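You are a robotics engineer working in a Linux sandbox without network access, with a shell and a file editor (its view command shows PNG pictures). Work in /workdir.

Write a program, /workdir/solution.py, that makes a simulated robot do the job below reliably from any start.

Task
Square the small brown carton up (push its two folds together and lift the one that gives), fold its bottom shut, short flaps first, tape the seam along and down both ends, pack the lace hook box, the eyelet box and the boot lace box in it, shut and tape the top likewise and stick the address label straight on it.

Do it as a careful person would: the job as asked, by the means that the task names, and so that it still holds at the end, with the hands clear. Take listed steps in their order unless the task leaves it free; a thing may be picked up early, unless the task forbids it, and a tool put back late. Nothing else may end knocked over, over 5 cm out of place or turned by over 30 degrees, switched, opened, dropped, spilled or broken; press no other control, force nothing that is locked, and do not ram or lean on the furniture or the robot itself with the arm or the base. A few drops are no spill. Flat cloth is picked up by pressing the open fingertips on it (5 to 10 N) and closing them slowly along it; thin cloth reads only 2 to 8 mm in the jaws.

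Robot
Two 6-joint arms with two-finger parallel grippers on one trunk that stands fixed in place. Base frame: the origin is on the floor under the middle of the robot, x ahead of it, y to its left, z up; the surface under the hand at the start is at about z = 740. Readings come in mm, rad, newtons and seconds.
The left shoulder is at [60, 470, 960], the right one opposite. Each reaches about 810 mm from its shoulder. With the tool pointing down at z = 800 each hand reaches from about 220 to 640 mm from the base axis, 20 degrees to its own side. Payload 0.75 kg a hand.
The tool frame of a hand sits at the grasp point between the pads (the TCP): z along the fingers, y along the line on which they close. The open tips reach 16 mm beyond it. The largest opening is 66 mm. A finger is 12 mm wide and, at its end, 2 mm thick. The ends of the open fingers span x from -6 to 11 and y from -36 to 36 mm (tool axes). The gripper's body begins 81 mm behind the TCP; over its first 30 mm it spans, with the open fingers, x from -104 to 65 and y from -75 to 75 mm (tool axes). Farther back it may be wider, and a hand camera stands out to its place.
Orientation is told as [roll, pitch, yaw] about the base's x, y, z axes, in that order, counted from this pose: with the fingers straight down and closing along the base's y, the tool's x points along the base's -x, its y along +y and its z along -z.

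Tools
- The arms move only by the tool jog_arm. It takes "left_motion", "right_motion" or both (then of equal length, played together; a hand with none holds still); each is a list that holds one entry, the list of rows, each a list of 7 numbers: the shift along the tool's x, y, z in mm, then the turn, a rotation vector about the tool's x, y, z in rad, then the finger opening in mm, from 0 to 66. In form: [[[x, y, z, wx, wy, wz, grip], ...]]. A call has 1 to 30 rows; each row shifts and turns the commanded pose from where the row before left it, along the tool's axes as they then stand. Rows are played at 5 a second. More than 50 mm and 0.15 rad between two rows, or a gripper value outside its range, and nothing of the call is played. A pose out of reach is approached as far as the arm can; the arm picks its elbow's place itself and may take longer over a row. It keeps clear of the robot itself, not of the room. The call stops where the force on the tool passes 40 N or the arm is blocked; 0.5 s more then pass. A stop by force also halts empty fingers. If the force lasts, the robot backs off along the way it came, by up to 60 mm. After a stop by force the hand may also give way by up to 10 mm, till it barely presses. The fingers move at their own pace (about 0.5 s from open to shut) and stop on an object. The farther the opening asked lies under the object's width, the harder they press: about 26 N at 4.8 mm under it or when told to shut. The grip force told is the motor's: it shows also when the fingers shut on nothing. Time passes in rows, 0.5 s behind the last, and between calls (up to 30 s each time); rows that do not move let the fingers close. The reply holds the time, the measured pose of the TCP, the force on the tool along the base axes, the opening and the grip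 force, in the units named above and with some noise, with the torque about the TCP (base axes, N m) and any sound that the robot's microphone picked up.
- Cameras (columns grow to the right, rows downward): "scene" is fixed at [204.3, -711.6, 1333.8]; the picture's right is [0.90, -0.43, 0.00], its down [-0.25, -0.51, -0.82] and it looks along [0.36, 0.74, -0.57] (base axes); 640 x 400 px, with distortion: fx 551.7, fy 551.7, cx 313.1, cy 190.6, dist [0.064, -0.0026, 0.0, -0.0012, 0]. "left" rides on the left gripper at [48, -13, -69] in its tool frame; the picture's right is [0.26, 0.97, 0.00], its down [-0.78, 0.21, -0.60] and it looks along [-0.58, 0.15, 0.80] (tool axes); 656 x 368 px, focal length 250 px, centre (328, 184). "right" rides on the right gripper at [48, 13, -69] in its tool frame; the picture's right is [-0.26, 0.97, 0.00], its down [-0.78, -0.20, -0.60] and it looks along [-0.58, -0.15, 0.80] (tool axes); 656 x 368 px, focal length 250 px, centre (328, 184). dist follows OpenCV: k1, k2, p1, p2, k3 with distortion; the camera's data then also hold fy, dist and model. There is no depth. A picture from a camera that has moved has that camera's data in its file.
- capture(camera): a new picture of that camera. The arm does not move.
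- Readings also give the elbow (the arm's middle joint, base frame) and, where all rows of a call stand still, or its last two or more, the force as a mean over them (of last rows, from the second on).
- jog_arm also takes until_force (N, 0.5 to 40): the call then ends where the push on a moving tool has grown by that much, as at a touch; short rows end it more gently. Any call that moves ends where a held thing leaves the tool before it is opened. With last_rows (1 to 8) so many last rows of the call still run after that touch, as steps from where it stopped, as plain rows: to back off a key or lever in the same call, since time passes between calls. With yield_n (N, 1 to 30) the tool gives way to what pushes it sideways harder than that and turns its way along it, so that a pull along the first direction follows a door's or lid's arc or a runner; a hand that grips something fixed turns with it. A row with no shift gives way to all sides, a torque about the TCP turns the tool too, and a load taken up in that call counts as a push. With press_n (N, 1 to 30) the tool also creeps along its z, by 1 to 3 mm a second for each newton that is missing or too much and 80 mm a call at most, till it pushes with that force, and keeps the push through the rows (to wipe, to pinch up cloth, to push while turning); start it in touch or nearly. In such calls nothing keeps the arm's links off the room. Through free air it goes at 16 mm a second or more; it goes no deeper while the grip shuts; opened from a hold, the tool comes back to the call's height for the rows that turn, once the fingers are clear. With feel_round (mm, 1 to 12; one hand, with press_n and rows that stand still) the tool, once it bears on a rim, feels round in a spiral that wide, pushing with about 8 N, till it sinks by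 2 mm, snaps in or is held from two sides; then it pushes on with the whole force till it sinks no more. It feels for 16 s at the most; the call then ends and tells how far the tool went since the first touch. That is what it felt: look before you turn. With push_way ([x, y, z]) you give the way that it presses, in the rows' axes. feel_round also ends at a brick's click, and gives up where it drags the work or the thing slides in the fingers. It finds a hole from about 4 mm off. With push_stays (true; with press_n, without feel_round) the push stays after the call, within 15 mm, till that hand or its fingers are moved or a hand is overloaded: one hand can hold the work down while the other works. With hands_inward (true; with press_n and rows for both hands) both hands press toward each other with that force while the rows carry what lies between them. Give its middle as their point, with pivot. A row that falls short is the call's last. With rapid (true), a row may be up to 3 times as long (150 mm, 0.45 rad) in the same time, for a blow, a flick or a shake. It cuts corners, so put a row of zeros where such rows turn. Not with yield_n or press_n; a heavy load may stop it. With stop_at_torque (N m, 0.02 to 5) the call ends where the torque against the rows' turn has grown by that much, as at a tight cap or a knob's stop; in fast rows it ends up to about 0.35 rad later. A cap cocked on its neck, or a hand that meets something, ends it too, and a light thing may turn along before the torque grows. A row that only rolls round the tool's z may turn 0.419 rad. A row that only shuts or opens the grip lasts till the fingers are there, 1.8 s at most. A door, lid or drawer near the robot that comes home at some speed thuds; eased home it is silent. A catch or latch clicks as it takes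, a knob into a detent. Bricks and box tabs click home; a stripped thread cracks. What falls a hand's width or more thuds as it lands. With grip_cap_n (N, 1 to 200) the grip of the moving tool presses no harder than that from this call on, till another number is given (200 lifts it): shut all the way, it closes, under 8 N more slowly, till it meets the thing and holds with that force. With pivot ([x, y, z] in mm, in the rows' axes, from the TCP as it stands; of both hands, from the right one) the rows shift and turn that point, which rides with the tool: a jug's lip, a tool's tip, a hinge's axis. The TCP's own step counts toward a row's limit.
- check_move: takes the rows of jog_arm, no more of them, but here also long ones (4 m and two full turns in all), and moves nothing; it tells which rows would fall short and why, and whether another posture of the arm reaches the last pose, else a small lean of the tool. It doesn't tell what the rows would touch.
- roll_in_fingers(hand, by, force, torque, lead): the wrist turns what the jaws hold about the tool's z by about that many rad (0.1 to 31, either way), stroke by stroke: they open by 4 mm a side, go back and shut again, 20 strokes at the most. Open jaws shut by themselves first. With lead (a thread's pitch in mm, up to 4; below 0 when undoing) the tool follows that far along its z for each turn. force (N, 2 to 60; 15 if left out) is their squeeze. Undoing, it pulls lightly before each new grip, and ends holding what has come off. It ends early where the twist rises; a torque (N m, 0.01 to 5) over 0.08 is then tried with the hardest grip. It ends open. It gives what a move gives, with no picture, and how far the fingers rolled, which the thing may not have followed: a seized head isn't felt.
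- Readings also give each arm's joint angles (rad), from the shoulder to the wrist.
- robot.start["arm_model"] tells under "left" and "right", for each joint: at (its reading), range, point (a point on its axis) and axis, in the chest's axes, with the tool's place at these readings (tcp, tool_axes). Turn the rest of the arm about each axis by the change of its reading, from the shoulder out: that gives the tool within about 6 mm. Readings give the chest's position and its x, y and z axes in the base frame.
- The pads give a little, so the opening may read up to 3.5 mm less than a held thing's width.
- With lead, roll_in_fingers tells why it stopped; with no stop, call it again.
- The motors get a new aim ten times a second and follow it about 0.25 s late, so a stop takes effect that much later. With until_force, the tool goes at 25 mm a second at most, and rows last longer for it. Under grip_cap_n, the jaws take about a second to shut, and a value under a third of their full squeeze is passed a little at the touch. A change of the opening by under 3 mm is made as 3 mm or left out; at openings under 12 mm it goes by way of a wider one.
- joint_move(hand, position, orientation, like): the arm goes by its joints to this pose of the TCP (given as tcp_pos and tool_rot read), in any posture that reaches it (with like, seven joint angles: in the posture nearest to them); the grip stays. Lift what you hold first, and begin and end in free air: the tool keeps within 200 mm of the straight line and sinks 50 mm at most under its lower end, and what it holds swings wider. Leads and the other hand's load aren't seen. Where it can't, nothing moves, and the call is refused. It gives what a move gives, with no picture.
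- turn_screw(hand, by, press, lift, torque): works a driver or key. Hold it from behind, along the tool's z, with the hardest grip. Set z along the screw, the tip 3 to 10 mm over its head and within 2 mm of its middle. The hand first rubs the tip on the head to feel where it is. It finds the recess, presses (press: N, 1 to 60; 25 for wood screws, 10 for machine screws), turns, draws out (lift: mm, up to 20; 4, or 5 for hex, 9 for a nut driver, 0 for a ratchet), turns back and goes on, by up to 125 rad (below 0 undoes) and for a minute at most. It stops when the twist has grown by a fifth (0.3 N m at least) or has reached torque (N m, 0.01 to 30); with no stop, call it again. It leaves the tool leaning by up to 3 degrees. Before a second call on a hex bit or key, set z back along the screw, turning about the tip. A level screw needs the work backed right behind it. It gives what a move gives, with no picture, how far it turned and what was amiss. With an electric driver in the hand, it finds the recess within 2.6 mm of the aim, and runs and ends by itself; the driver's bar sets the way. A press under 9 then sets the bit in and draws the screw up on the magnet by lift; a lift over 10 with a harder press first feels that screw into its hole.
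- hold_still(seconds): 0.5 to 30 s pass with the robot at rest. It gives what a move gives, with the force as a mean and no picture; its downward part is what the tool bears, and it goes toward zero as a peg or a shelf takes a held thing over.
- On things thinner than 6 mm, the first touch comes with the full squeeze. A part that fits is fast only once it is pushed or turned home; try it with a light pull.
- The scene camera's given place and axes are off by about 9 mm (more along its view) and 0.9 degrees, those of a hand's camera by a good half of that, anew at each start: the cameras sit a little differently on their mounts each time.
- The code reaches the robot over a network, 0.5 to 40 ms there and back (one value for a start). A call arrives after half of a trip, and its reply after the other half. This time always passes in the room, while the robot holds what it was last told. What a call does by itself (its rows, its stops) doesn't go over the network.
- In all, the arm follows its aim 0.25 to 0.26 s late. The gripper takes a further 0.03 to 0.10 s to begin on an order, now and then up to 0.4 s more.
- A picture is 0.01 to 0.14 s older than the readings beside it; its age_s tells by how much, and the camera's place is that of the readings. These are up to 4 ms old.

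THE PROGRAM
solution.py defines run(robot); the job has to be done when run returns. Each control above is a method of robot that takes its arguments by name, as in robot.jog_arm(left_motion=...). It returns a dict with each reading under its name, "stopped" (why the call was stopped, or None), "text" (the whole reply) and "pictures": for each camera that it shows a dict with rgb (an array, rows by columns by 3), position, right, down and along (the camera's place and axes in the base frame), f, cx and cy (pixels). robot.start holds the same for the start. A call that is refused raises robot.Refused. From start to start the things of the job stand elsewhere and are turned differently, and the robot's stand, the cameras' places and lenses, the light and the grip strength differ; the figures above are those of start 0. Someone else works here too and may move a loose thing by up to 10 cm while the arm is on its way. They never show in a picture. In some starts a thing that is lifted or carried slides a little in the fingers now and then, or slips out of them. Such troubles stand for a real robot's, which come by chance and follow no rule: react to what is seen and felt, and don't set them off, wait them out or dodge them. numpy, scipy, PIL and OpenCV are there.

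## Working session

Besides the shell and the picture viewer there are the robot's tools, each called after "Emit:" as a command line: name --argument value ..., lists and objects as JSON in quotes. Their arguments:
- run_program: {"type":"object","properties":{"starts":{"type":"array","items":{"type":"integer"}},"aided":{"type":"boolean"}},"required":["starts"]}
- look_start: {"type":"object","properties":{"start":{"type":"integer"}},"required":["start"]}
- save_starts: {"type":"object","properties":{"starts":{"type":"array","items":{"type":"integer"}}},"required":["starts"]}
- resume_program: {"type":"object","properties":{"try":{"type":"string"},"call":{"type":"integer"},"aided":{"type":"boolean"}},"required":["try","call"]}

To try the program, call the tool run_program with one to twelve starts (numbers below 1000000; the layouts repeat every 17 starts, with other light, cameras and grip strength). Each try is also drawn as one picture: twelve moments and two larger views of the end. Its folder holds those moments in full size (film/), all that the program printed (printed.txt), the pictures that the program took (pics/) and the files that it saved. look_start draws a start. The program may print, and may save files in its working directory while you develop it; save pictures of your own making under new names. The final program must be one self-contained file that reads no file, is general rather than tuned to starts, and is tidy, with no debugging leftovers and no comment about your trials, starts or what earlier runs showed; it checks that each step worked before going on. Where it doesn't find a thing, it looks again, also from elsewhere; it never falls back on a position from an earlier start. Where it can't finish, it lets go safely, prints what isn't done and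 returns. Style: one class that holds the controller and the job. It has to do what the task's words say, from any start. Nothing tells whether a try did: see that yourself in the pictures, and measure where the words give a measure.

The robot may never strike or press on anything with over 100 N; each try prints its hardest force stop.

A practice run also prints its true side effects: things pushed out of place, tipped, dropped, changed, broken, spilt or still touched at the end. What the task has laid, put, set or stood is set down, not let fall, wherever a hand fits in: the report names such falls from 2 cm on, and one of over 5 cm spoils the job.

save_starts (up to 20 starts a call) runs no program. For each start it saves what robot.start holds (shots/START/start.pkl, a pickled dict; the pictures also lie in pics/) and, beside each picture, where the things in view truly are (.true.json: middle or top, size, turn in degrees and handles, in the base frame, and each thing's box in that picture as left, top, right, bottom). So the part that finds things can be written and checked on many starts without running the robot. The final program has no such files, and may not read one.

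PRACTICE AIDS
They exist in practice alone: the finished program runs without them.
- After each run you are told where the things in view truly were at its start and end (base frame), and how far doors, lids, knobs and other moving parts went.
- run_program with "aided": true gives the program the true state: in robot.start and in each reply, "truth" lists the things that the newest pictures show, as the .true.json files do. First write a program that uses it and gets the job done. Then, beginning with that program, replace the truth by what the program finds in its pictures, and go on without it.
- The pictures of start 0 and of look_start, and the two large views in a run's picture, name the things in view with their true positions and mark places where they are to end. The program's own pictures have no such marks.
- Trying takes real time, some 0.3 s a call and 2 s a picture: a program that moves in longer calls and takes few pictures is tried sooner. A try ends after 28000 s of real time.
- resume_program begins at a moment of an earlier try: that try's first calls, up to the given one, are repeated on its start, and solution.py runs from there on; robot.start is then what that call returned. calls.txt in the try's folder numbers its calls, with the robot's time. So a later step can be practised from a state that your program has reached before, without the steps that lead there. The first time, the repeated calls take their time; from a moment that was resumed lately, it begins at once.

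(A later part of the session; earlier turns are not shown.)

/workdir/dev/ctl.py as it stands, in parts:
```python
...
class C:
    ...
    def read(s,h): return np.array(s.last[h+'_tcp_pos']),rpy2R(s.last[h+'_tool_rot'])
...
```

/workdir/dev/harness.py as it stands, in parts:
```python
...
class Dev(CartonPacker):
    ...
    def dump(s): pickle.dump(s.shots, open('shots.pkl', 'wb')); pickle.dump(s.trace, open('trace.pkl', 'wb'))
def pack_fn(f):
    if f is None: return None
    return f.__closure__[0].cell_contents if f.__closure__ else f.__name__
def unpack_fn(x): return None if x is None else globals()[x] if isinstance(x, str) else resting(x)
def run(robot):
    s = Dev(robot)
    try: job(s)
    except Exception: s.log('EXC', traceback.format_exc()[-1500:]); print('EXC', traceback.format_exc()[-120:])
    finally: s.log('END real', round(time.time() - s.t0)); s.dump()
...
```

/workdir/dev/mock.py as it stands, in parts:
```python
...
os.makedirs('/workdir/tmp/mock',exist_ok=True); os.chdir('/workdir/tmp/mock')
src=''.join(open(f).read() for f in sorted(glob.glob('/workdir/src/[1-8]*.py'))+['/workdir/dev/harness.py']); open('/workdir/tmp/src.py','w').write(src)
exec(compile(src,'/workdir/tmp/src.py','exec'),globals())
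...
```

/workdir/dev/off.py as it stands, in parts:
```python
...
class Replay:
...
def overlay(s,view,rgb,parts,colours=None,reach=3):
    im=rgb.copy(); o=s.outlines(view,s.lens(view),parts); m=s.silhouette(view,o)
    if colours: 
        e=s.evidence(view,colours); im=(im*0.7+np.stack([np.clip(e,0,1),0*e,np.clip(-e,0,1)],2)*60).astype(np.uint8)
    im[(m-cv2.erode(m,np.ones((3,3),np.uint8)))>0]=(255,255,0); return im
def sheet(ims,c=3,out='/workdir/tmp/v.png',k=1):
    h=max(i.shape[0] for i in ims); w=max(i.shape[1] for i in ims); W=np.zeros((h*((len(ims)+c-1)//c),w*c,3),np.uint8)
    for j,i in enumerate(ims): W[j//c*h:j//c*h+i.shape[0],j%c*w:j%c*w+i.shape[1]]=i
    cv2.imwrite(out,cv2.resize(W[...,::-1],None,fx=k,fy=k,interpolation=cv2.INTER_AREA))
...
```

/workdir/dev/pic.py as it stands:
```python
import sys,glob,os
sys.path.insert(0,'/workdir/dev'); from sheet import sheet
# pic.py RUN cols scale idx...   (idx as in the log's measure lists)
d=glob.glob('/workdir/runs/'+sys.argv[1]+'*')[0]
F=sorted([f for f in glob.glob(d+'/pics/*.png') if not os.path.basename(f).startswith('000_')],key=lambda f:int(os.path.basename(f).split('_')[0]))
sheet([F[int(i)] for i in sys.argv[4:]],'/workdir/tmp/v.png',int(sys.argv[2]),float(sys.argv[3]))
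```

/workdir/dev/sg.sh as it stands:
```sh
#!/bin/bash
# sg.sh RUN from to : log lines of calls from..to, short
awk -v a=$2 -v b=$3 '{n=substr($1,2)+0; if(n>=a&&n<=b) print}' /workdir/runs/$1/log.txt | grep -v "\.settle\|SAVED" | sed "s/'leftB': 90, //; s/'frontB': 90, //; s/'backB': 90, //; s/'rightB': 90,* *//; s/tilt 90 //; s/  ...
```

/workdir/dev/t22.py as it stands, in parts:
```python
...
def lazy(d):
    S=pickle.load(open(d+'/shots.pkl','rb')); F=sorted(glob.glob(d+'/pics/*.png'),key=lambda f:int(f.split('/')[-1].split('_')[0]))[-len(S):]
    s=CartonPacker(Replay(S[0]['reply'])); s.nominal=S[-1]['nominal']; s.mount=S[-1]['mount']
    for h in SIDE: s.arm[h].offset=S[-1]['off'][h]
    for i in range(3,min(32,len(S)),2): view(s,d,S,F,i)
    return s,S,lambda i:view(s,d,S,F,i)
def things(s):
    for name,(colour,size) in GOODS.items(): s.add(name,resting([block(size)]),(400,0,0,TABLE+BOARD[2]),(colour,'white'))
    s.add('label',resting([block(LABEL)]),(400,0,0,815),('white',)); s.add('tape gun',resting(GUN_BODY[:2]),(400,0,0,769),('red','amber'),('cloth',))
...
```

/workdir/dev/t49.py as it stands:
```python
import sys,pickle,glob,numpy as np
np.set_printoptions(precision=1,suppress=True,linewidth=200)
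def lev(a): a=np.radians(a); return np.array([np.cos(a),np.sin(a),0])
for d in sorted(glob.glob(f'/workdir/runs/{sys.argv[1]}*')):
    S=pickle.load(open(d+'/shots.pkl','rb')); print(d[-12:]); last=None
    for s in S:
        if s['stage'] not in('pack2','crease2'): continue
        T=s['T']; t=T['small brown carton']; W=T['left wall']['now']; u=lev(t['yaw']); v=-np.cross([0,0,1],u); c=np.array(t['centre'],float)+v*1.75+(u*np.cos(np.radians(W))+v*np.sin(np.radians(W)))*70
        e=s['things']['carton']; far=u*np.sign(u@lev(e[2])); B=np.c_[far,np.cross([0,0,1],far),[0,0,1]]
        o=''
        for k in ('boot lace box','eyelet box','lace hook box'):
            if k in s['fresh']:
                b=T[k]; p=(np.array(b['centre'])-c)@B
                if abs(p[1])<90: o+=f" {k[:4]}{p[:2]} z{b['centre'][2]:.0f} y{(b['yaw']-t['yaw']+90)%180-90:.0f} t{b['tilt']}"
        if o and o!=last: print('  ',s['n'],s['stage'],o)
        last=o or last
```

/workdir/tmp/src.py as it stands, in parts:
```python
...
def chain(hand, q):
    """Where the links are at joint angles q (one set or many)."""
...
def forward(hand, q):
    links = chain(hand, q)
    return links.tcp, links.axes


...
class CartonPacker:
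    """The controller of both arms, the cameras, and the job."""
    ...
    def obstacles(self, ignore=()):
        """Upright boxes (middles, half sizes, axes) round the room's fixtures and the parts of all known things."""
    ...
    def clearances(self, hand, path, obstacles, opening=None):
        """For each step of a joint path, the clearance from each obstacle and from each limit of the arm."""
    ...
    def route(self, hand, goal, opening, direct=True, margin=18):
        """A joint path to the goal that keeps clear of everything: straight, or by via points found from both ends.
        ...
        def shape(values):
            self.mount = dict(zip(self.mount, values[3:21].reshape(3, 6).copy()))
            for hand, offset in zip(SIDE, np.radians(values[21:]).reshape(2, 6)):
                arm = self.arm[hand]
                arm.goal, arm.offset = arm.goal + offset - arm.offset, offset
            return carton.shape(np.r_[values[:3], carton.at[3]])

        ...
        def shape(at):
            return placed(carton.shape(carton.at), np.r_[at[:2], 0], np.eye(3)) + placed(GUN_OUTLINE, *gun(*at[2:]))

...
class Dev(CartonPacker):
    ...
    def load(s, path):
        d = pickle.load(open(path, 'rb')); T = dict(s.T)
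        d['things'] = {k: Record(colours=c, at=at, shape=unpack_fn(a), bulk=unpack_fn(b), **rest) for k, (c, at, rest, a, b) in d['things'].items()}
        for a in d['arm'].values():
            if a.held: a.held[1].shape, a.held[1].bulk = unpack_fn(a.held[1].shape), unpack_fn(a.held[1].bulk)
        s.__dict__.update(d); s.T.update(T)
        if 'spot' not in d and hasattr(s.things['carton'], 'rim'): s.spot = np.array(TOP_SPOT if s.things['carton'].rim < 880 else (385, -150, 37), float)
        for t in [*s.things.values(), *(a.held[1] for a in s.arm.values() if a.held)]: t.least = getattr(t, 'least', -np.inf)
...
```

View /workdir/runs/099_start204/film.png

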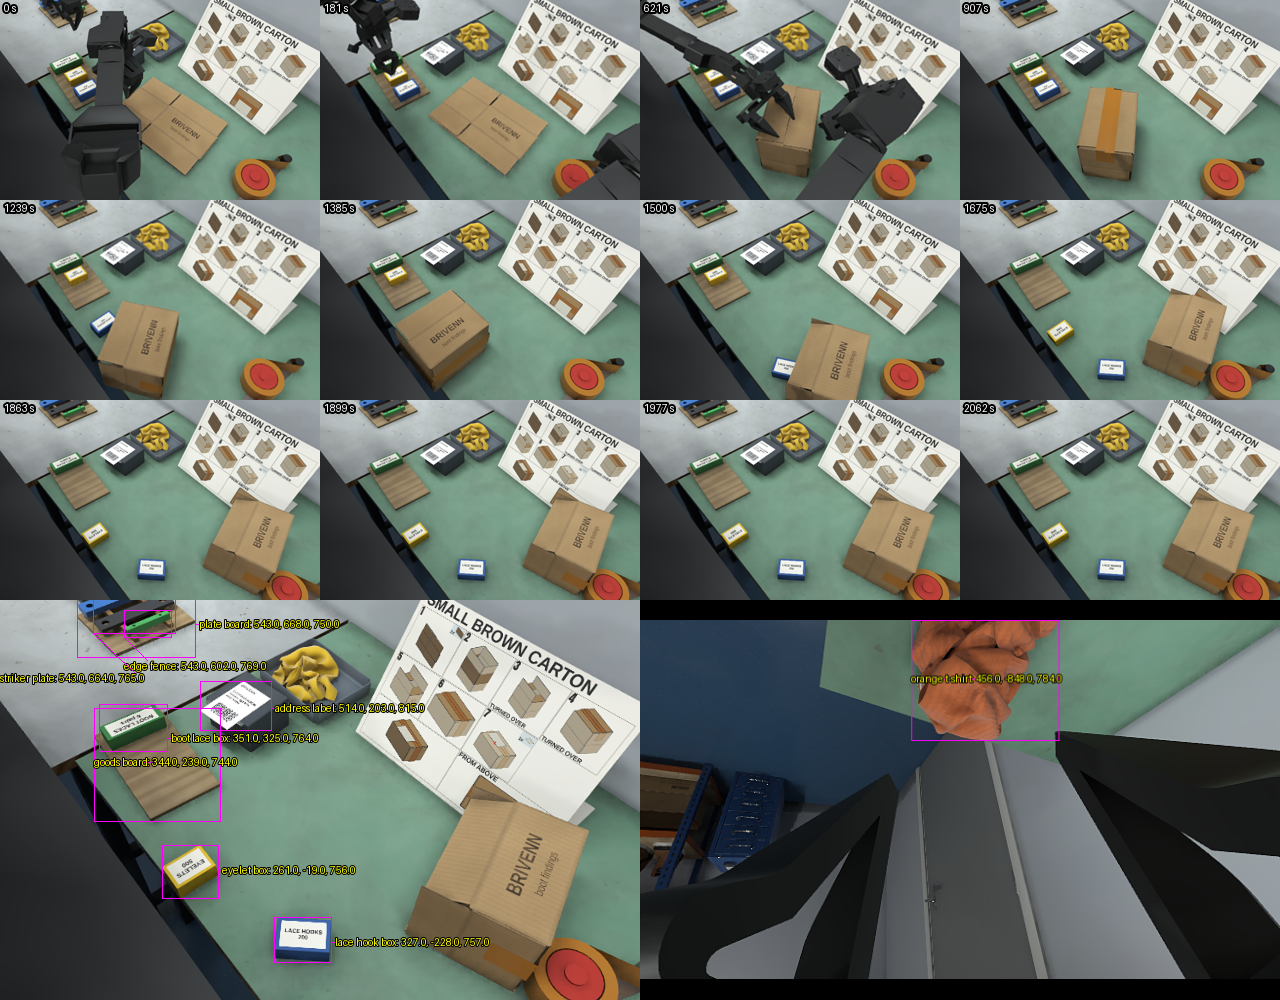

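```bash
cd /workdir && awk '$1>=478 && $1<=507' runs/099_start204/calls.txt | paste -s; python3 - <<'EOF'
exec(open('/workdir/dev/off.py').read())
T=pickle.load(open('runs/099_start204/trace.pkl','rb'))
for t in T:
    if 477<=t['n']<=506 and t['who']!='settle': print(t['n'],t['h'],t['who'],t['rows'],np.degrees(t['cmd']),np.degrees(t['q']),forward(t['h'],t['q'])[0],t['adrift'],t['F'])
S=pickle.load(open('runs/099_start204/shots.pkl','rb'))
for i in range(81,86): print(i,S[i]['n'],S[i]['cam'],S[i]['fresh'][:4],S[i]['T']['small brown carton'])
EOF
grep -n "^\[4[89][0-9]\|^\[50[0-5]" runs/099_start204/log.txt | grep -o "^[0-9]*:\[[0-9]* [0-9]*s\]\|TRUE.*tilt [0-9]*\|!!.*" | paste -s | cut -c1-1500
```

```text
478 1021.8 s capture	479 1026.4 s jog_arm	480 1026.4 s capture	481 1030.2 s jog_arm	482 1030.2 s capture	483 1031.3 s jog_arm	484 1032.2 s jog_arm	485 1032.9 s jog_arm	486 1033.6 s jog_arm	487 1035.0 s jog_arm	488 1035.7 s jog_arm	489 1037.8 s jog_arm	490 1039.3 s jog_arm	491 1041.7 s jog_arm	492 1043.0 s jog_arm	493 1043.7 s jog_arm	494 1044.4 s jog_arm	495 1045.5 s jog_arm	496 1046.4 s jog_arm	497 1047.4 s jog_arm	498 1048.3 s jog_arm	499 1049.2 s jog_arm	500 1052.2 s jog_arm	501 1053.5 s jog_arm	502 1057.4 s jog_arm	503 1064.3 s jog_arm	504 1067.2 s jog_arm	505 1067.2 s capture	506 1068.4 s jog_arm	507 1069.2 s jog_arm
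477 right travel 20 [ 42.1 -14.1  99.5  -0.7  81.1  -0.6] [ 42.2 -14.1 100.6  -0.8  81.   -0.4] [ 304.9 -251.8 1088.7] False [-5.6, -5.9, -7.0]
479 right travel 20 [-45.  -26.6 108.6  -1.8  66.3   2.4] [-44.6 -25.5 108.5  -2.1  66.8   2.4] [ 285.8 -701.8 1120.6] False [7.1, -5.5, 6.1]
481 left travel 14 [ 59.1  11.4 116.  -24.   43.1  72.5] [ 59.   11.8 115.5 -23.6  43.6  72.5] [312.4 157.9 871.6] False [0.4, -0.6, 5.8]
483 left play 3 [ 55.6  22.2 114.1 -28.9  33.3  76.1] [ 55.8  22.4 114.3 -28.5  34.1  75.6] [338.8 154.5 808.1] False [-4.9, 7.1, 3.2]
487 left play 4 [ 56.1  25.5 115.4 -32.3  29.6  79.9] [ 55.9  25.5 115.3 -32.2  30.   79.9] [337.8 154.6 784.7] False [0.9, -0.9, 5.6]
489 left fingers 7 [ 55.7  25.8 114.7 -31.6  30.1  79.5] [ 55.7  25.9 115.1 -31.5  30.3  79.1] [337.8 156.1 782.2] False [-4.8, 6.0, 3.9]
490 left play 5 [ 55.7  14.3 112.4 -23.6  40.5  69.8] [ 55.6  16.6 113.3 -23.6  40.6  69.6] [336.5 158.4 848.9] False [0.5, 0.3, -10.9]
491 left travel 9 [ 69.7  37.3  77.3 -21.5  59.5  82.2] [ 69.6  37.4  78.6 -21.6  59.2  82.1] [300.8   3.2 841.7] False [-5.1, 15.9, -1.4]
492 left play 4 [ 69.7  42.2  79.8 -23.7  53.   85.2] [ 69.6  42.2  80.2 -23.1  53.3  84.7] [300.3   3.4 792.5] False [0.9, -3.1, 2.6]
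495 left play 3 [ 69.7  43.2  78.8 -24.   52.1  85.9] [ 69.7  43.5  79.4 -23.7  52.2  86. ] [302.4  -1.2 785.1] False [-2.7, 8.1, 1.2]
496 left play 2 [ 69.7  43.6  78.8 -24.1  51.6  86.1] [ 69.6  43.9  79.3 -23.6  52.   86. ] [302.1  -1.2 781.9] False [-0.8, 1.7, 1.8]
497 left play 2 [ 69.7  44.1  78.9 -24.3  51.2  86.4] [ 69.7  44.4  79.3 -23.8  51.6  86.2] [302.1  -1.2 777.7] False [-0.9, 2.8, 2.8]
498 left play 2 [ 69.7  44.5  78.9 -24.4  50.8  86.6] [ 69.7  44.8  79.4 -24.   51.3  86.5] [302.   -0.5 773.4] False [-1.0, 3.2, 4.2]
499 left play 2 [ 69.7  45.   78.9 -24.6  50.4  86.9] [ 69.7  44.9  79.3 -24.2  51.   86.5] [302.4  -1.8 773.3] False [-1.6, 3.3, 7.0]
500 left fingers 7 [ 69.7  45.   78.9 -24.6  50.4  86.9] [ 69.7  44.9  79.4 -24.5  50.8  86.8] [303.   -2.1 773.5] False [0.0, -1.2, 0.4]
501 left play 4 [ 69.7  33.7  76.  -21.   61.5  81.1] [ 69.7  36.6  76.5 -21.3  61.5  81.5] [302.2  -1.8 859.3] False [-0.1, -1.2, -6.3]
502 left travel 17 [ -0.6 -26.9 108.8   0.7  69.1   1.3] [ -0.4 -25.6 108.7   0.5  69.    1.5] [ 376.1  470.5 1115.8] False [9.6, -1.0, 4.4]
504 right travel 29 [ 73.9  34.5  78.8 -27.8  59.   87.2] [ 73.8  34.7  79.7 -27.6  58.3  87.1] [283.2  13.9 868.1] False [-0.9, -3.4, 2.7]
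506 right play 3 [ 69.6  42.1  78.2 -30.2  50.5  86.9] [ 69.9  42.1  79.7 -29.6  50.5  86.8] [316.5   9.  803. ] False [-5.4, -13.9, 3.1]
81 478 right ['small brown carton', 'lace hook box', 'inside', 'eyelet box'] {'name': 'small brown carton', 'centre': [307.0, -141.0, 792.0], 'size': [200.0, 101.0, 4.0], 'yaw': 54.0, 'tilt': 90, 'foot_top_z': [742.0, 843.0]}
82 480 scene ['small brown carton', 'lace hook box', 'inside', 'eyelet box'] {'name': 'small brown carton', 'centre': [307.0, -141.0, 792.0], 'size': [200.0, 101.0, 4.0], 'yaw': 54.0, 'tilt': 90, 'foot_top_z': [742.0, 843.0]}
83 482 left ['small brown carton', 'lace hook box', 'inside', 'eyelet box'] {'name': 'small brown carton', 'centre': [307.0, -141.0, 792.0], 'size': [200.0, 101.0, 4.0], 'yaw': 54.0, 'tilt': 90, 'foot_top_z': [742.0, 843.0]}
84 505 right ['small brown carton', 'lace hook box', 'inside', 'eyelet box'] {'name': 'small brown carton', 'centre': [310.0, -169.0, 777.0], 'size': [200.0, 101.0, 4.0], 'yaw': 60.0, 'tilt': 45, 'foot_top_z': [740.0, 814.0]}
85 549 right ['small brown carton', 'lace hook box', 'inside', 'eyelet box'] {'name': 'small brown carton', 'centre': [346.0, -209.0, 742.0], 'size': [200.0, 101.0, 4.0], 'yaw': 35.0, 'tilt': 0, 'foot_top_z': [740.0, 743.0]}
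346:[480 1026s]	TRUE [ 366.9 -180.5  792. ] 54.0 tilt 90	347:[480 1026s]	348:[482 1030s]	TRUE [338.0, 154.0, 766.0] 86.0 tilt 0	349:[483 1031s]	350:[484 1032s]	351:[485 1033s]	352:[486 1034s]	353:[487 1035s]	354:[488 1036s]	355:[489 1038s]	356:[490 1039s]	357:[492 1043s]	358:[493 1044s]	359:[494 1044s]	360:[495 1046s]	361:[496 1046s]	362:[497 1047s]	363:[498 1048s]	364:[499 1049s]	365:[500 1052s]	366:[501 1054s]	367:[502 1057s]	368:[505 1067s]	TRUE [303.0, -3.0, 757.0] 90.0 tilt 0
```

```bash
cd /workdir && ls -t tmp/ck | grep "^101[67].*shift2"; cat > dev/t58.py <<'EOF'
exec(open('/workdir/dev/off.py').read())
src=open('/workdir/dev/harness.py').read(); exec(src[src.index('def pack_fn'):src.index('def run(')])
import copy
S=pickle.load(open('runs/099_start204/shots.pkl','rb')); s=CartonPacker(Replay(S[82]['reply']))
d=pickle.load(open(glob.glob('tmp/ck/101[67]*shift2.pkl')[0],'rb'))
d['things'] = {k: Record(colours=c, at=at, shape=unpack_fn(a), bulk=unpack_fn(b), **rest) for k, (c, at, rest, a, b) in d['things'].items()}
s.__dict__.update(d)
for k,v in S[84]['things'].items(): s.things[k].at=v
print({k:t.at for k,t in s.things.items()})
s.arm['right'].goal=np.radians([-44.6,-25.5,108.5,-2.1,66.8,2.4])+s.arm['right'].offset; s.arm['left'].goal=np.radians([-0.4,-25.6,108.7,0.5,69.,1.5])+s.arm['left'].offset
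goal=np.radians([73,34,80,-26,61,85]); ob=s.obstacles(); out=[]
for k in range(25):
    s.random=np.random.default_rng(k); p=s.route('right',goal,66); c=s.clearances('right',p,ob,66); out.append(p)
    print(k,len(p),'q4 min %.0f'%np.degrees(p[:,4]).min(),'room',c.min(1)[3:-3].min().round(),c.min(0).argmin(),'tcp zmin',chain('right',p).tcp[:-6,2].min().round(), 'xmin', chain('right',p).tcp[:,0].min().round())
pickle.dump(out,open('tmp/routes.pkl','wb'))
EOF
python3 dev/t58.py; python3 dev/pic.py 099_start204 2 0.7 83 84
```

```text
1017.3_3742_-7032_shift2.pkl
{'carton': array([ 364.4, -181.6,   53.2,   92.8,    3.3,    2.7,    0.7,   15.3]), 'lace hook box': array([300.,   0.,   0., 740.]), 'eyelet box': array([345.7, 241.7,  -5. , 749. ]), 'boot lace box': array([350.9, 326.4,  -4.9, 749. ]), 'board': array([344.4, 240.6,  -4.7, 740. ]), 'label': array([511.8, 201.3,   7.2, 815. ]), 'tape gun': array([ 494.7, -464.8,   16.8,  769. ])}
0 30 q4 min 61 room 28.0 12 tcp zmin 964.0 xmin 277.0
1 29 q4 min 38 room 41.0 12 tcp zmin 1070.0 xmin 284.0
2 28 q4 min 36 room 21.0 12 tcp zmin 996.0 xmin 284.0
3 29 q4 min 61 room 26.0 12 tcp zmin 991.0 xmin 284.0
4 27 q4 min 54 room 30.0 12 tcp zmin 980.0 xmin 284.0
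5 32 q4 min 61 room 44.0 12 tcp zmin 987.0 xmin 267.0
6 29 q4 min 60 room 19.0 12 tcp zmin 1016.0 xmin 283.0
7 29 q4 min 61 room 50.0 12 tcp zmin 1044.0 xmin 271.0
8 29 q4 min 61 room 37.0 12 tcp zmin 998.0 xmin 284.0
9 27 q4 min 50 room 66.0 12 tcp zmin 1135.0 xmin 284.0
10 27 q4 min 57 room 18.0 3 tcp zmin 1077.0 xmin 284.0
11 30 q4 min 55 room 21.0 12 tcp zmin 1009.0 xmin 278.0
12 29 q4 min 61 room 19.0 12 tcp zmin 988.0 xmin 284.0
13 28 q4 min 46 room 18.0 12 tcp zmin 1042.0 xmin 284.0
14 28 q4 min 61 room 28.0 12 tcp zmin 982.0 xmin 284.0
15 30 q4 min 61 room 28.0 12 tcp zmin 1040.0 xmin 284.0
16 31 q4 min 59 room 29.0 12 tcp zmin 975.0 xmin 270.0
17 28 q4 min 56 room 36.0 12 tcp zmin 1070.0 xmin 284.0
18 30 q4 min 50 room 27.0 12 tcp zmin 1021.0 xmin 283.0
19 30 q4 min 52 room 23.0 12 tcp zmin 984.0 xmin 271.0
20 29 q4 min 61 room 24.0 12 tcp zmin 1013.0 xmin 169.0
21 28 q4 min 31 room 62.0 12 tcp zmin 1120.0 xmin 279.0
22 31 q4 min 55 room 54.0 12 tcp zmin 999.0 xmin 275.0
23 29 q4 min 61 room 22.0 12 tcp zmin 974.0 xmin 278.0
24 28 q4 min 59 room 31.0 12 tcp zmin 1046.0 xmin 274.0
```

View /workdir/tmp/v.png

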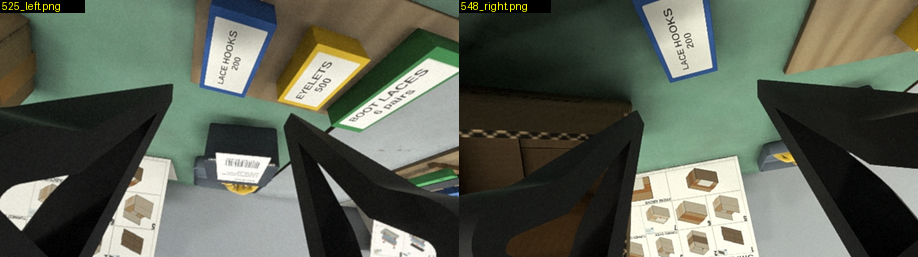

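```bash
cd /workdir && W=190 dev/sg.sh 099_start207 500 620 | sed 's/W 8.*//; s/(the readings.*measured one//' | grep -v "\.fingers.*L tip\[3[78]\|set_down\|measure carton\|measure eyelet\|measure lace" | head -50; echo; W=190 dev/sg.sh 099_start201 455 490 | sed 's/W 8.*//; s/(the readings.*measured one//' | grep -v "\.fingers.*L tip\[3[78]\|set_down\|measure carton" | head -20
```

```text
[502 1033s] .pack:1932 R tip[350.8 -132.9 776.4] m[2.3 1.1 5.2] F[1 -1 5] w49.6 g22.9 
[503 1035s] .fingers:513 R tip[351.1 -132.5 776.4] m[2.6 1.5 5.2] F[-4 -1 7] w59.2 g0.1 
[504 1036s] .pack:1937 R tip[351.2 -134.8 832.5] m[2.7 -0.7 4.8] F[-2 -1 -8] 
[505 1038s] .pack:1937 R tip[345.3 -153.7 892.3] m[3.2 -0.2 4.6] F[-2 -2 -7] 
[506 1040s] .pack:1937 R tip[344.6 -154.6 961.2] m[2.5 -1.2 3.5] F[-1 -1 -7] 
[509 1044s] ===== pack2
[513 1051s] choose left (0, 70, 0, 2) room 10 [45 -6 140 -25 33 63] 0.0s
[515 1054s] measure boot lace box [87] from [329.8 295.1 -1.7 749 ] to [352.8 292 -2.1 749 ] sup 0.93 sh 0.92 TRUE [326.0, 293.0, 764.0] 88.0 tilt 0
[515 1054s] choose left (0, 70, 0, 2) room 10 [42 -3 136 -24 33 58] 0.0s
[517 1056s] measure boot lace box [88] from [352.8 292 -2.1 749 ] to [369.7 291.7 -2.1 749 ] sup 0.95 sh 0.92 TRUE [326.0, 293.0, 764.0] 88.0 tilt 0
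[517 1056s] choose left (0, 70, 0, 2) room 10 [39 -0 134 -23 33 55] 0.0s
[519 1056s] measure boot lace box [89] from [369.7 291.7 -2.1 749 ] to [385.9 291.3 -1.8 749 ] sup 0.96 sh 0.92 TRUE [326.0, 293.0, 764.0] 88.0 tilt 0
[519 1056s] choose left (0, 70, 0, 2) room 10 [37 2 131 -22 33 52] 0.0s
[521 1058s] measure boot lace box [90] from [385.9 291.3 -1.8 749 ] to [403.5 290.8 -1.8 749 ] sup 0.80 sh 0.93 TRUE [326.0, 293.0, 764.0] 88.0 tilt 0
[521 1058s] measure boot lace box [90] from [403.5 290.8 -1.8 740 ] to [405.2 291.7 -2.9 740 ] sup 0.44 sh 0.95 TRUE [326.0, 293.0, 764.0] 88.0 tilt 0
[521 1058s] TROUBLE pack2 the boot lace box does not stay in its place @pack>pass_on>pick>reach_for
[522 1060s] .fingers:513 R tip[282.2 -700.5 1096.3] m[-1.6 -0.1 -3.3] F[4 -2 0] 
[525 1065s] .fingers:513 L tip[364 291.1 851.1] m[2.5 -1 1 ] F[-5 4 1] 
[528 1072s] .fingers:513 R tip[280.7 -701 1096.4] m[-3 -0.7 -3.3] F[4 -6 3] 
[540 1097s] ===== pack2
[544 1102s] measure boot lace box [94, 95] from [405.2 291.7 -2.9 740 ] to [390.6 289.3 -1.4 740 ] sup 0.54 sh 0.88 TRUE [326.0, 293.0, 764.0] 88.0 tilt 0
[544 1102s] measure boot lace box [94, 95] from [390.6 289.3 -1.4 749 ] to [391.2 290.1 -1.9 749 ] sup 0.48 sh 0.87 TRUE [326.0, 293.0, 764.0] 88.0 tilt 0
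[548 1111s] choose left (0, 70, 0, 2) room 10 [37 2 130 -21 33 51] 0.0s
[550 1114s] measure boot lace box [98] from [391.2 290.1 -1.9 749 ] to [406 290.5 -1.5 749 ] sup 0.68 sh 0.93 TRUE [326.0, 293.0, 764.0] 88.0 tilt 0
[550 1114s] measure boot lace box [98] from [406 290.5 -1.5 740 ] to [404.4 291.3 -3.1 740 ] sup 0.48 sh 0.95 TRUE [326.0, 293.0, 764.0] 88.0 tilt 0
[550 1114s] choose left (0, 55, 0, 2) room 5 [43 3 141 108 -23 -75] 0.0s
[552 1119s] measure boot lace box [99] from [404.4 291.3 -3.1 740 ] to [411 293 -2.7 740 ] sup 0.32 sh 0.94 TRUE [326.0, 293.0, 764.0] 88.0 tilt 0
[553 1120s] .pick:1840 L tip[419.1 291 777.2] m[0.9 -1.7 -0.2] F[-8 4 5] 
[557 1124s] .pick:1842 L tip[417.1 294.5 753.6] m[-1.2 1.8 1.2] F[-6 5 6] 
[561 1128s] .fingers:513 L tip[416.3 293.6 750.5] m[-1.9 0.9 -1.9] F[3 -0 4] w35.7 g22.8 
[561 1128s] TROUBLE pack2 the fingers missed the boot lace box @pack>pass_on>pick
[562 1130s] .fingers:513 R tip[280.6 -701.1 1098.1] m[-3.2 -0.7 -1.6] F[3 -2 1] 
[565 1136s] .fingers:513 L tip[415.5 294.3 750 ] m[-2.7 1.6 -2.3] F[0 1 2] 
[568 1145s] .fingers:513 R tip[281.1 -702.6 1095.6] m[-2.6 -2.3 -4.1] F[6 -5 2] 
[580 1171s] ===== pack2
[584 1176s] measure boot lace box [103, 104] from [411 293 -2.7 740 ] to [399 293.3 0.2 740 ] sup 0.40 sh 0.88 TRUE [325.0, 295.0, 764.0] 90.0 tilt 0
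[584 1176s] measure boot lace box [103, 104] from [399 293.3 0.2 749 ] to [401.5 294.6 -0.1 749 ] sup 0.41 sh 0.88 TRUE [325.0, 295.0, 764.0] 90.0 tilt 0
[588 1185s] choose left (0, 70, 0, 2) room 10 [35 4 128 -21 33 52] 0.0s
[590 1188s] measure boot lace box [107] from [401.5 294.6 -0.1 749 ] to [413.9 295.8 0.9 749 ] sup 0.60 sh 0.94 TRUE [325.0, 295.0, 764.0] 90.0 tilt 0
[590 1188s] measure boot lace box [107] from [413.9 295.8 0.9 740 ] to [418.7 296.5 -0.9 740 ] sup 0.32 sh 0.95 TRUE [325.0, 295.0, 764.0] 90.0 tilt 0
[590 1188s] choose left (0, 70, 0, 2) room 10 [33 7 126 -20 32 48] 0.0s
[592 1189s] measure boot lace box [108] from [418.7 296.5 -0.9 740 ] to [431.3 297.1 -0.1 740 ] sup 0.24 sh 0.96 TRUE [325.0, 295.0, 764.0] 90.0 tilt 0
[593 1190s] .pick:1840 L tip[434.7 294.4 776.2] m[0.4 -2.6 0.2] F[-8 4 3] 
[595 1192s] .pick:1842 L tip[434.4 297.6 750.4] m[0.2 0.5 -0.6] F[4 -1 5] 
[599 1196s] .fingers:513 L tip[434.7 296.5 752.7] m[0.4 -0.6 1.7] F[4 -2 -6] 
[599 1196s] TROUBLE pack2 the fingers missed the boot lace box @pack>pass_on>pick
[600 1198s] .fingers:513 R tip[279.1 -700.4 1097.2] m[-4.6 -0.1 -2.4] F[3 -4 2] 
[605 1208s] .fingers:513 R tip[281.4 -702.3 1095.3] m[-2.3 -1.9 -4.3] F[5 -7 5] 
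[616 1232s] ===== pack2
[620 1236s] measure boot lace box [112, 113] from [431.3 297.1 -0.1 740 ] to [414.7 294.3 2.2 740 ] sup 0.32 sh 0.81 TRUE [325.0, 295.0, 764.0] 90.0 tilt 0

[455 970s] ===== pack2
[459 975s] choose left (0, 70, 0, 2) room 10 [59 7 123 -26 43 79] 0.0s
[461 981s] measure boot lace box [79] from [324 192.7 1.6 749 ] to [320.6 192.4 1.4 749 ] sup 1.00 sh 0.93 TRUE [327.0, 192.0, 764.0] 91.0 tilt 0
[462 982s] .pick:1840 L tip[322.5 193.2 783.7] m[-1.1 0.7 -1.3] F[-6 7 4] 
[465 985s] .pick:1842 L tip[331.8 183.8 777.5] m[8.2 -8.7 17.5] F[-6 6 28] w65.0 g0.0 
[466 986s] !! jog_arm [stopped in row 1 (left hand): the force on the tool passed its limit at 40 N ] [-1.3 
[466 986s] TROUBLE pack2 the move was stopped (stopped in row 1 (left hand): the force on the tool passed its limit at 40 N (the readings are from after the stop); the commanded pose is now 
[467 988s] .fingers:513 R tip[380 -468.7 1097.4] m[-0.2 -0.8 -0.1] F[-2 0 -4] 
[471 994s] .fingers:513 L tip[332.3 183.4 778.3] m[0.2 -0 0.5] F[-0 -0 2] 
[475 1004s] .fingers:513 R tip[380.5 -470.4 1097.5] m[-0.6 -0.4 -2.2] F[6 0 2] 
[478 1010s] .fingers:513 L tip[187.8 601 1034.8] m[-1 -1.7 -1.3] F[5 2 2] 
[487 1030s] ===== pack2
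```

```bash
cd /workdir && W=210 dev/sg.sh 099_start205 620 705 | sed 's/W 8[0-9.]*//; s/(the readings.*measured one//' | grep -v "\.fingers.*L tip\[3[78]\|set_down\|measure carton" | grep "wait\|draw\|TROUBLE" | head -30; python3 dev/t49.py 099_start205 099_start206 099_start20[0-3]| grep boot | cut -c1-60
```

```text
[632 1306s] .wait 66.0 36.7 33.2 TRUE [360.2 -187.5 792 ] 53.0  {leftT: 22, rightT: 115}
[637 1315s] .draw_goods:1457 R tip[348.9 -166.6 883.1] m[4.1 2.1 3.1] F[10 10 -1] 
[640 1319s] .draw_goods:1459 R tip[345.4 -168.4 809.4] m[0.6 0.3 -1.6] F[2 2 6] TRUE [361.2 -185.5 792 ] 53.0  {leftT: 22, rightT: 79}
[641 1320s] .draw_goods:1461 R tip[344.7 -168.9 805.8] m[-0.1 -0.2 -2.2] F[-2 -3 14] TRUE [361.2 -185.5 792 ] 53.0  {leftT: 22, rightT: 82}
[642 1322s] .draw_goods:1461 R tip[337 -183.8 807.8] m[4.1 0.9 -0.2] F[10 11 4] TRUE [361.2 -185.5 792 ] 53.0  {leftT: 10, rightT: 69}
[643 1324s] .draw_goods:1462 R tip[334.7 -185.8 826.4] m[1.9 -1 -1.6] F[-2 -2 -7] TRUE [361.2 -185.5 792 ] 53.0  {leftT: 16, rightT: 69}
[644 1325s] .draw_goods:1463 R tip[333.3 -186.8 947.7] m[0.5 -2.1 -0.3] F[-2 -1 -7] 
[644 1325s] TROUBLE crease2 the goods are in the way of a short flap @crease_short_flaps>fold_short_flap
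[691 1444s] .wait 66.0 53.0 33.2 TRUE [367.9 -176.5 792 ] 54.0  {leftT: 31, rightT: 115}
[696 1453s] .draw_goods:1457 R tip[353.9 -163.1 881.7] m[4.4 0.5 1.7] F[11 10 1] 
[699 1457s] .draw_goods:1459 R tip[348.4 -161.1 810.1] m[-1.2 2.5 -0.9] F[2 3 8] TRUE [367.9 -176.5 792 ] 54.0  {leftT: 32, rightT: 69}
[700 1458s] .draw_goods:1461 R tip[348.9 -159.2 808.9] m[-0.6 4.4 0.9] F[6 6 19] w11.4 g0.1 TRUE [367.9 -176.5 793 ] 54.0  {leftT: 34, rightT: 69}
[701 1460s] .draw_goods:1461 R tip[339.9 -173.9 813.8] m[2.3 5.7 5.8] F[11 13 11] TRUE [364.2 -183.5 800 ] 53.0  {leftT: 31, rightT: 69}
[702 1461s] .draw_goods:1462 R tip[337.2 -179 826.2] m[-0.4 0.6 -1.8] F[-3 -2 -8] TRUE [367.2 -180.5 792 ] 53.0  {leftT: 23, rightT: 69}
[703 1463s] .draw_goods:1463 R tip[338.2 -182.5 946.6] m[0.6 -2.9 -1.4] F[-0 -1 -7] 
[703 1463s] TROUBLE crease2 the goods are in the way of a short flap @crease_short_flaps>fold_short_flap
   589 pack2  boot[9.5 3.1] z796 y1 t4 eyel[33.8 25.7] z763 
   602 crease2  boot[14.7  4.4] z794 y2 t0 eyel[36.6 25.3] z
   617 crease2  boot[13.9  3.8] z794 y2 t0 eyel[33.  25.1] z
   619 crease2  boot[13.9  3.8] z794 y2 t0
   659 crease2  boot[16.5  3.9] z794 y4 t0
   718 crease2  boot[16.5  3.9] z794 y3 t0
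   736 crease2  boot[17.1  3.1] z794 y3 t0
   776 crease2  boot[16.5  3.9] z794 y3 t0
   820 crease2  boot[14.3  3.5] z794 y3 t1
   863 crease2  boot[13.7  4.3] z794 y5 t1
```

```bash
cd /workdir && python3 dev/t49.py 099 | grep "boot\|start" | cut -c1-48 | awk '/start/{if(l)print n,f,"->",l; n=$1; f=""; l=""; next}{sub(/.*boot/,""); if(!f)f=$0; l=$0}END{print n,f,"->",l}'; for d in runs/099_start*; do echo -n "$d: "; grep -h "\.wait" $d/log.txt | awk '$6>0.5{printf "%s/%s ", $5,$6}'; echo; done; cat > dev/t59.py <<'EOF'
exec(open('/workdir/dev/t22.py').read().split("if __name__")[0])
s,S,V=lazy('runs/099_start207'); things(s); th=s.things['boot lace box']; ims=[]
for i,at in ((87,(352.8,292,-2.1,749)),(88,(369.7,291.7,-2.1,749)),(94,(391.2,290.1,-1.9,749)),(95,(391.2,290.1,-1.9,749))):
    v=V(i); ims.append(overlay(s,v,v.rgb,th.shape(np.array(at)),th.colours))
sheet(ims,2)
EOF
python3 dev/t59.py; sed -n '/def evidence/,/def climb/p' src/30_vision.py; sed -n '/def share/,/def calib/p' src/30_vision.py | head -90
```

```text
099_start200 [-6.1  0.7] z796 y-1 t6 eyel[3 -> [-9.9  2. ] z796 y3 t11 eyel
099_start201 [-3.9  1.1] z796 y2 t6 eyel[35 -> [11.6  2.1] z794 y3 t1
099_start202 [-6.5 -1.2] z796 y3 t10 eyel[2 -> [-7.4 -1.7] z796 y2 t10 eyel
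099_start203 [-0.9  5.1] z796 y1 t5 eyel[35 -> [9.9 6.6] z795 y3 t1
099_start205 [9.5 3.1] z796 y1 t4 eyel[33.8 -> [13.7  4.3] z794 y5 t1
099_start206 [8.3 2.9] z792 y1 t7 eyel[30.9 -> [1.3 2.5] z791 y0 t6
099_start207 [-8.9 -3.9] z797 y0 t6 eyel[31 -> [-14.2  -4. ] z796 y4 t12 ey
099_start209 [-5.7  0.5] z796 y1 t6 eyel[33 -> [-2.2  0.9] z796 y3 t8 eyel[
099_start210  -> 
runs/099_start199: 17.6/3.0 18.0/4.5 
runs/099_start200: 18.9/3.0 18.9/4.2 19.2/3.7 24.0/31.2 
runs/099_start201: 18.3/2.5 18.3/3.6 20.6/10.2 20.4/0.8 
runs/099_start202: 18.5/1.9 18.3/3.9 18.6/5.9 24.1/31.0 
runs/099_start203: 20.0/3.2 19.7/2.9 20.5/5.0 19.2/1.9 
runs/099_start204: 18.6/4.1 19.4/1.8 
runs/099_start205: 19.0/2.0 19.4/2.2 36.7/33.2 53.0/33.2 51.4/33.3 51.0/33.1 50.8/33.1 
runs/099_start206: 18.7/2.4 18.7/3.6 18.4/5.8 23.0/23.4 
runs/099_start207: 19.1/1.9 19.9/2.6 19.9/3.8 24.4/20.5 
runs/099_start208: 18.2/4.0 18.5/4.4 
runs/099_start209: 19.6/2.7 19.2/1.4 19.2/1.3 24.6/32.6 
runs/099_start210: 20.0/2.6 19.0/2.4 
    def evidence(view, colours):
        """For each pixel: 1 where it has one of the colours, -1 where it has not, 0 where the dark robot may be."""
        if colours not in view.scores:
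            away = {name: np.min([np.hypot(view.chroma[..., 0] - a, view.chroma[..., 1] - b) for a, b in shades], 0)
                    for name, shades in COLOURS.items()}
            light, score = view.bright / view.white, -1

            def nearness(names):
                own, rest = ([away[name] for name in away if (name in names) == wanted] for wanted in (True, False))
                return np.clip((np.min(rest, 0) - np.min(own, 0)) / 0.25, -1, 1)

            grey = nearness({'white'})
            if set(colours) - {'white'}:
                score = nearness(set(colours) - {'white'}) * np.clip((view.bright - 32) / 22, 0, 1)
                score *= np.where(grey > 0, np.clip(10 * light - 4.5, 0, 1), 1)
            if 'white' in colours:
                score = np.maximum(score, np.minimum(grey, np.clip((light - 0.92) / 0.2, -(len(colours) == 1), 1)))
            view.scores[colours] = score.astype(np.float32)
        return view.scores[colours]

    def outlines(self, view, lens, parts):
        """The outline of each part in the picture, and each of its corners as a mix of the part's points."""
        found = []
        for part in parts:
            depth, mix = (part - lens[0]) @ lens[1][:, 2] - 12, np.eye(len(part))
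            if depth.min() < 0:
                i, j = np.nonzero((depth[:, None] >= 0) & (depth < 0))
                t = (depth[i] / (depth[i] - depth[j]))[:, None]
                mix = np.vstack([mix[depth >= 0], mix[i] * (1 - t) + mix[j] * t])
            pixels = self.project(view, lens, mix @ part).astype(np.float32)
            hull = cv2.convexHull(pixels, returnPoints=False)[:, 0] if len(mix) else []
            found.append((pixels[hull], mix[hull]))
        return found

    @staticmethod
    def silhouette(view, outlines):
        mask = np.zeros(view.bright.shape, np.uint8)
        for pixels, _ in outlines:
            if len(pixels):
                cv2.fillConvexPoly(mask, np.round(pixels * 8).astype(np.int32), 1, shift=3)
        return mask

    def share(self, views, colours, parts):
        """Of the pixels in which the parts should show, the share that has the colours."""
        scores = np.concatenate([self.evidence(view, colours)[self.silhouette(
            view, self.outlines(view, self.lens(view), parts)) > 0] for view in views])
        return (scores > 0.3).sum() / max(20, (np.abs(scores) > 0.3).sum())

    def edges(self, view, colours, parts, reach):
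        """Pair points on the silhouette's rim with the picture's edges within this many pixels of them."""
        lens, points = self.lens(view), np.vstack(parts)
        outlines, first, mixes, normals = self.outlines(view, lens, parts), 0, [np.zeros((0, len(points)))], [[0, 0]]
        for part, (pixels, mix) in zip(parts, outlines):
            for i in range(len(pixels)):
                side = pixels[i] - pixels[i - 1]
                count = int(min(np.hypot(*side) / 5 + 0.6, 70))
                t = (np.arange(count)[:, None] + 0.5) / max(count, 1)
                mixes.append(np.zeros((count, len(points))))
                mixes[-1][:, first:first + len(part)] = mix[i - 1] * (1 - t) + mix[i] * t
                normals += [np.array([side[1], -side[0]]) / (np.hypot(*side) + 1e-9)] * count
            first += len(part)
        mix, normal = np.vstack(mixes), np.reshape(normals[1:], (-1, 2))
        pixel = self.project(view, lens, mix @ points)
        rim = map_coordinates(self.silhouette(view, outlines), (pixel + 1.8 * normal).T[::-1], order=0, cval=1) == 0
        mix, normal, pixel = mix[rim], normal[rim], pixel[rim]
        offsets = np.arange(-reach - 3, reach + 3.1, 0.5)
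        line = pixel[:, None] + normal[:, None] * offsets[:, None]
        profile = map_coordinates(self.evidence(view, colours), line.T[::-1], order=1).T
        window = np.lib.stride_tricks.sliding_window_view(profile, 13, axis=1)
        inner, outer = window[..., :5].mean(2), window[..., 8:].mean(2)
        fall = np.minimum(inner, -outer)
        best = (fall - 0.25 * np.abs(offsets[6:-6]) / reach - 0.3 * np.abs(window[..., 6])).argmax(1)
        each = np.arange(len(best))
        good = fall[each, best] > 0.4
        crossing = offsets[6 + best] + 0.25 * np.clip(window[each, best, 2:11].sum(1), -4, 4)
        middle = window[:, window.shape[1] // 2]
        in_sight = good | (np.minimum(np.abs(middle[:, 1]), np.abs(middle[:, 11])) > 0.5)
        return Record(view=view, mix=mix[good], normal=normal[good], in_sight=in_sight.sum(),
                      level=((pixel * normal).sum(1) + crossing)[good])

    def slips(self, edges, parts):
        """By how many pixels the rim of the parts lies off each edge."""
        pixels = self.project(edges.view, self.lens(edges.view), edges.mix @ np.vstack(parts))
        return (pixels * edges.normal).sum(1) - edges.level

    def align(self, views, colours, shape, guess, spread, reaches):
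        """Fit a shape's parameters to the edges; gives them, and the share of the rim in sight that lies on one."""
        free, at = np.flatnonzero(spread), np.array(guess, float)
        scale = np.array(spread, float)[free]

        def residuals(values):
            at[free] = values
            parts = shape(at)
            slips = [self.slips(edges, parts) * edges.view.weight / max(1, reach / 5) for edges in paired]
            soft = np.concatenate(slips)
            return np.r_[np.sign(soft) * np.sqrt(np.log1p(soft ** 2)), 2 * (values - np.take(guess, free)) / scale]

        for reach in reaches:
            paired = [self.edges(view, colours, shape(at), reach) for view in views]
            at[free] = least_squares(residuals, at[free].copy(), x_scale=scale, diff_step=None, max_nfev=12).x
        close = sum((np.abs(self.slips(edges, shape(at))) < 2).sum() * edges.view.weight for edges in paired)
        return at, close / max(25, sum(edges.in_sight * edges.view.weight for edges in paired))

    def climb(self, views, colours, shape, guess, spread):
    def share(self, views, colours, parts):
        """Of the pixels in which the parts should show, the share that has the colours."""
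        scores = np.concatenate([self.evidence(view, colours)[self.silhouette(
            view, self.outlines(view, self.lens(view), parts)) > 0] for view in views])
        return (scores > 0.3).sum() / max(20, (np.abs(scores) > 0.3).sum())

    def edges(self, view, colours, parts, reach):
        """Pair points on the silhouette's rim with the picture's edges within this many pixels of them."""
        lens, points = self.lens(view), np.vstack(parts)
        outlines, first, mixes, normals = self.outlines(view, lens, parts), 0, [np.zeros((0, len(points)))], [[0, 0]]
        for part, (pixels, mix) in zip(parts, outlines):
            for i in range(len(pixels)):
                side = pixels[i] - pixels[i - 1]
                count = int(min(np.hypot(*side) / 5 + 0.6, 70))
                t = (np.arange(count)[:, None] + 0.5) / max(count, 1)
                mixes.append(np.zeros((count, len(points))))
                mixes[-1][:, first:first + len(part)] = mix[i - 1] * (1 - t) + mix[i] * t
                normals += [np.array([side[1], -side[0]]) / (np.hypot(*side) + 1e-9)] * count
            first += len(part)
        mix, normal = np.vstack(mixes), np.reshape(normals[1:], (-1, 2))
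        pixel = self.project(view, lens, mix @ points)
        rim = map_coordinates(self.silhouette(view, outlines), (pixel + 1.8 * normal).T[::-1], order=0, cval=1) == 0
        mix, normal, pixel = mix[rim], normal[rim], pixel[rim]
        offsets = np.arange(-reach - 3, reach + 3.1, 0.5)
        line = pixel[:, None] + normal[:, None] * offsets[:, None]
        profile = map_coordinates(self.evidence(view, colours), line.T[::-1], order=1).T
        window = np.lib.stride_tricks.sliding_window_view(profile, 13, axis=1)
        inner, outer = window[..., :5].mean(2), window[..., 8:].mean(2)
        fall = np.minimum(inner, -outer)
        best = (fall - 0.25 * np.abs(offsets[6:-6]) / reach - 0.3 * np.abs(window[..., 6])).argmax(1)
        each = np.arange(len(best))
        good = fall[each, best] > 0.4
        crossing = offsets[6 + best] + 0.25 * np.clip(window[each, best, 2:11].sum(1), -4, 4)
        middle = window[:, window.shape[1] // 2]
        in_sight = good | (np.minimum(np.abs(middle[:, 1]), np.abs(middle[:, 11])) > 0.5)
        return Record(view=view, mix=mix[good], normal=normal[good], in_sight=in_sight.sum(),
                      level=((pixel * normal).sum(1) + crossing)[good])

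    def slips(self, edges, parts):
        """By how many pixels the rim of the parts lies off each edge."""
        pixels = self.project(edges.view, self.lens(edges.view), edges.mix @ np.vstack(parts))
        return (pixels * edges.normal).sum(1) - edges.level

    def align(self, views, colours, shape, guess, spread, reaches):
        """Fit a shape's parameters to the edges; gives them, and the share of the rim in sight that lies on one."""
        free, at = np.flatnonzero(spread), np.array(guess, float)
        scale = np.array(spread, float)[free]

        def residuals(values):
            at[free] = values
            parts = shape(at)
            slips = [self.slips(edges, parts) * edges.view.weight / max(1, reach / 5) for edges in paired]
            soft = np.concatenate(slips)
            return np.r_[np.sign(soft) * np.sqrt(np.log1p(soft ** 2)), 2 * (values - np.take(guess, free)) / scale]

        for reach in reaches:
            paired = [self.edges(view, colours, shape(at), reach) for view in views]
            at[free] = least_squares(residuals, at[free].copy(), x_scale=scale, diff_step=None, max_nfev=12).x
        close = sum((np.abs(self.slips(edges, shape(at))) < 2).sum() * edges.view.weight for edges in paired)
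        return at, close / max(25, sum(edges.in_sight * edges.view.weight for edges in paired))

    def climb(self, views, colours, shape, guess, spread):
        """Shift a shape's parameters step by step till it covers as much of its colours as it can; flaps also leap."""
        lenses = [self.lens(view) for view in views]

        def cover(at):
            parts = shape(at)
            return sum(view.weight * float(np.vdot(self.evidence(view, colours), self.silhouette(
                view, self.outlines(view, lens, parts)))) for view, lens in zip(views, lenses))

        at, best = np.array(guess, float), cover(guess)
        for size in (1, 0.5, 6, 3, 1, 0.5, 0.25, 0.12, 0.06):
            for _ in range(8):
                before = best
                for i, sign in product(np.flatnonzero(spread)[4 * (size > 1):], (1, -1)):
                    trial = at + np.eye(len(at))[i] * sign * size * spread[i]
                    trial[4:] = np.clip(trial[4:], -25, 90)
                    value = cover(trial)
                    if value > best + 15 * size:
                        at, best = trial, value
                if best == before:
                    break
        return at

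    def plan_view(self, views, colours, z):
        """The evidence as it falls on a level plane over the table, in cells of 5 mm; also the cells' places."""
        cells = np.stack(np.meshgrid(np.arange(160, 720, 5.0), np.arange(-800, 520, 5.0), [z], indexing='ij'), 3)[:, :, 0]
        seen = np.array([map_coordinates(self.evidence(view, colours), self.project(
            view, self.lens(view), cells).T[::-1], order=1).T for view in views])
        return seen.sum(0) / np.maximum(np.abs(seen).sum(0), 1), cells
```

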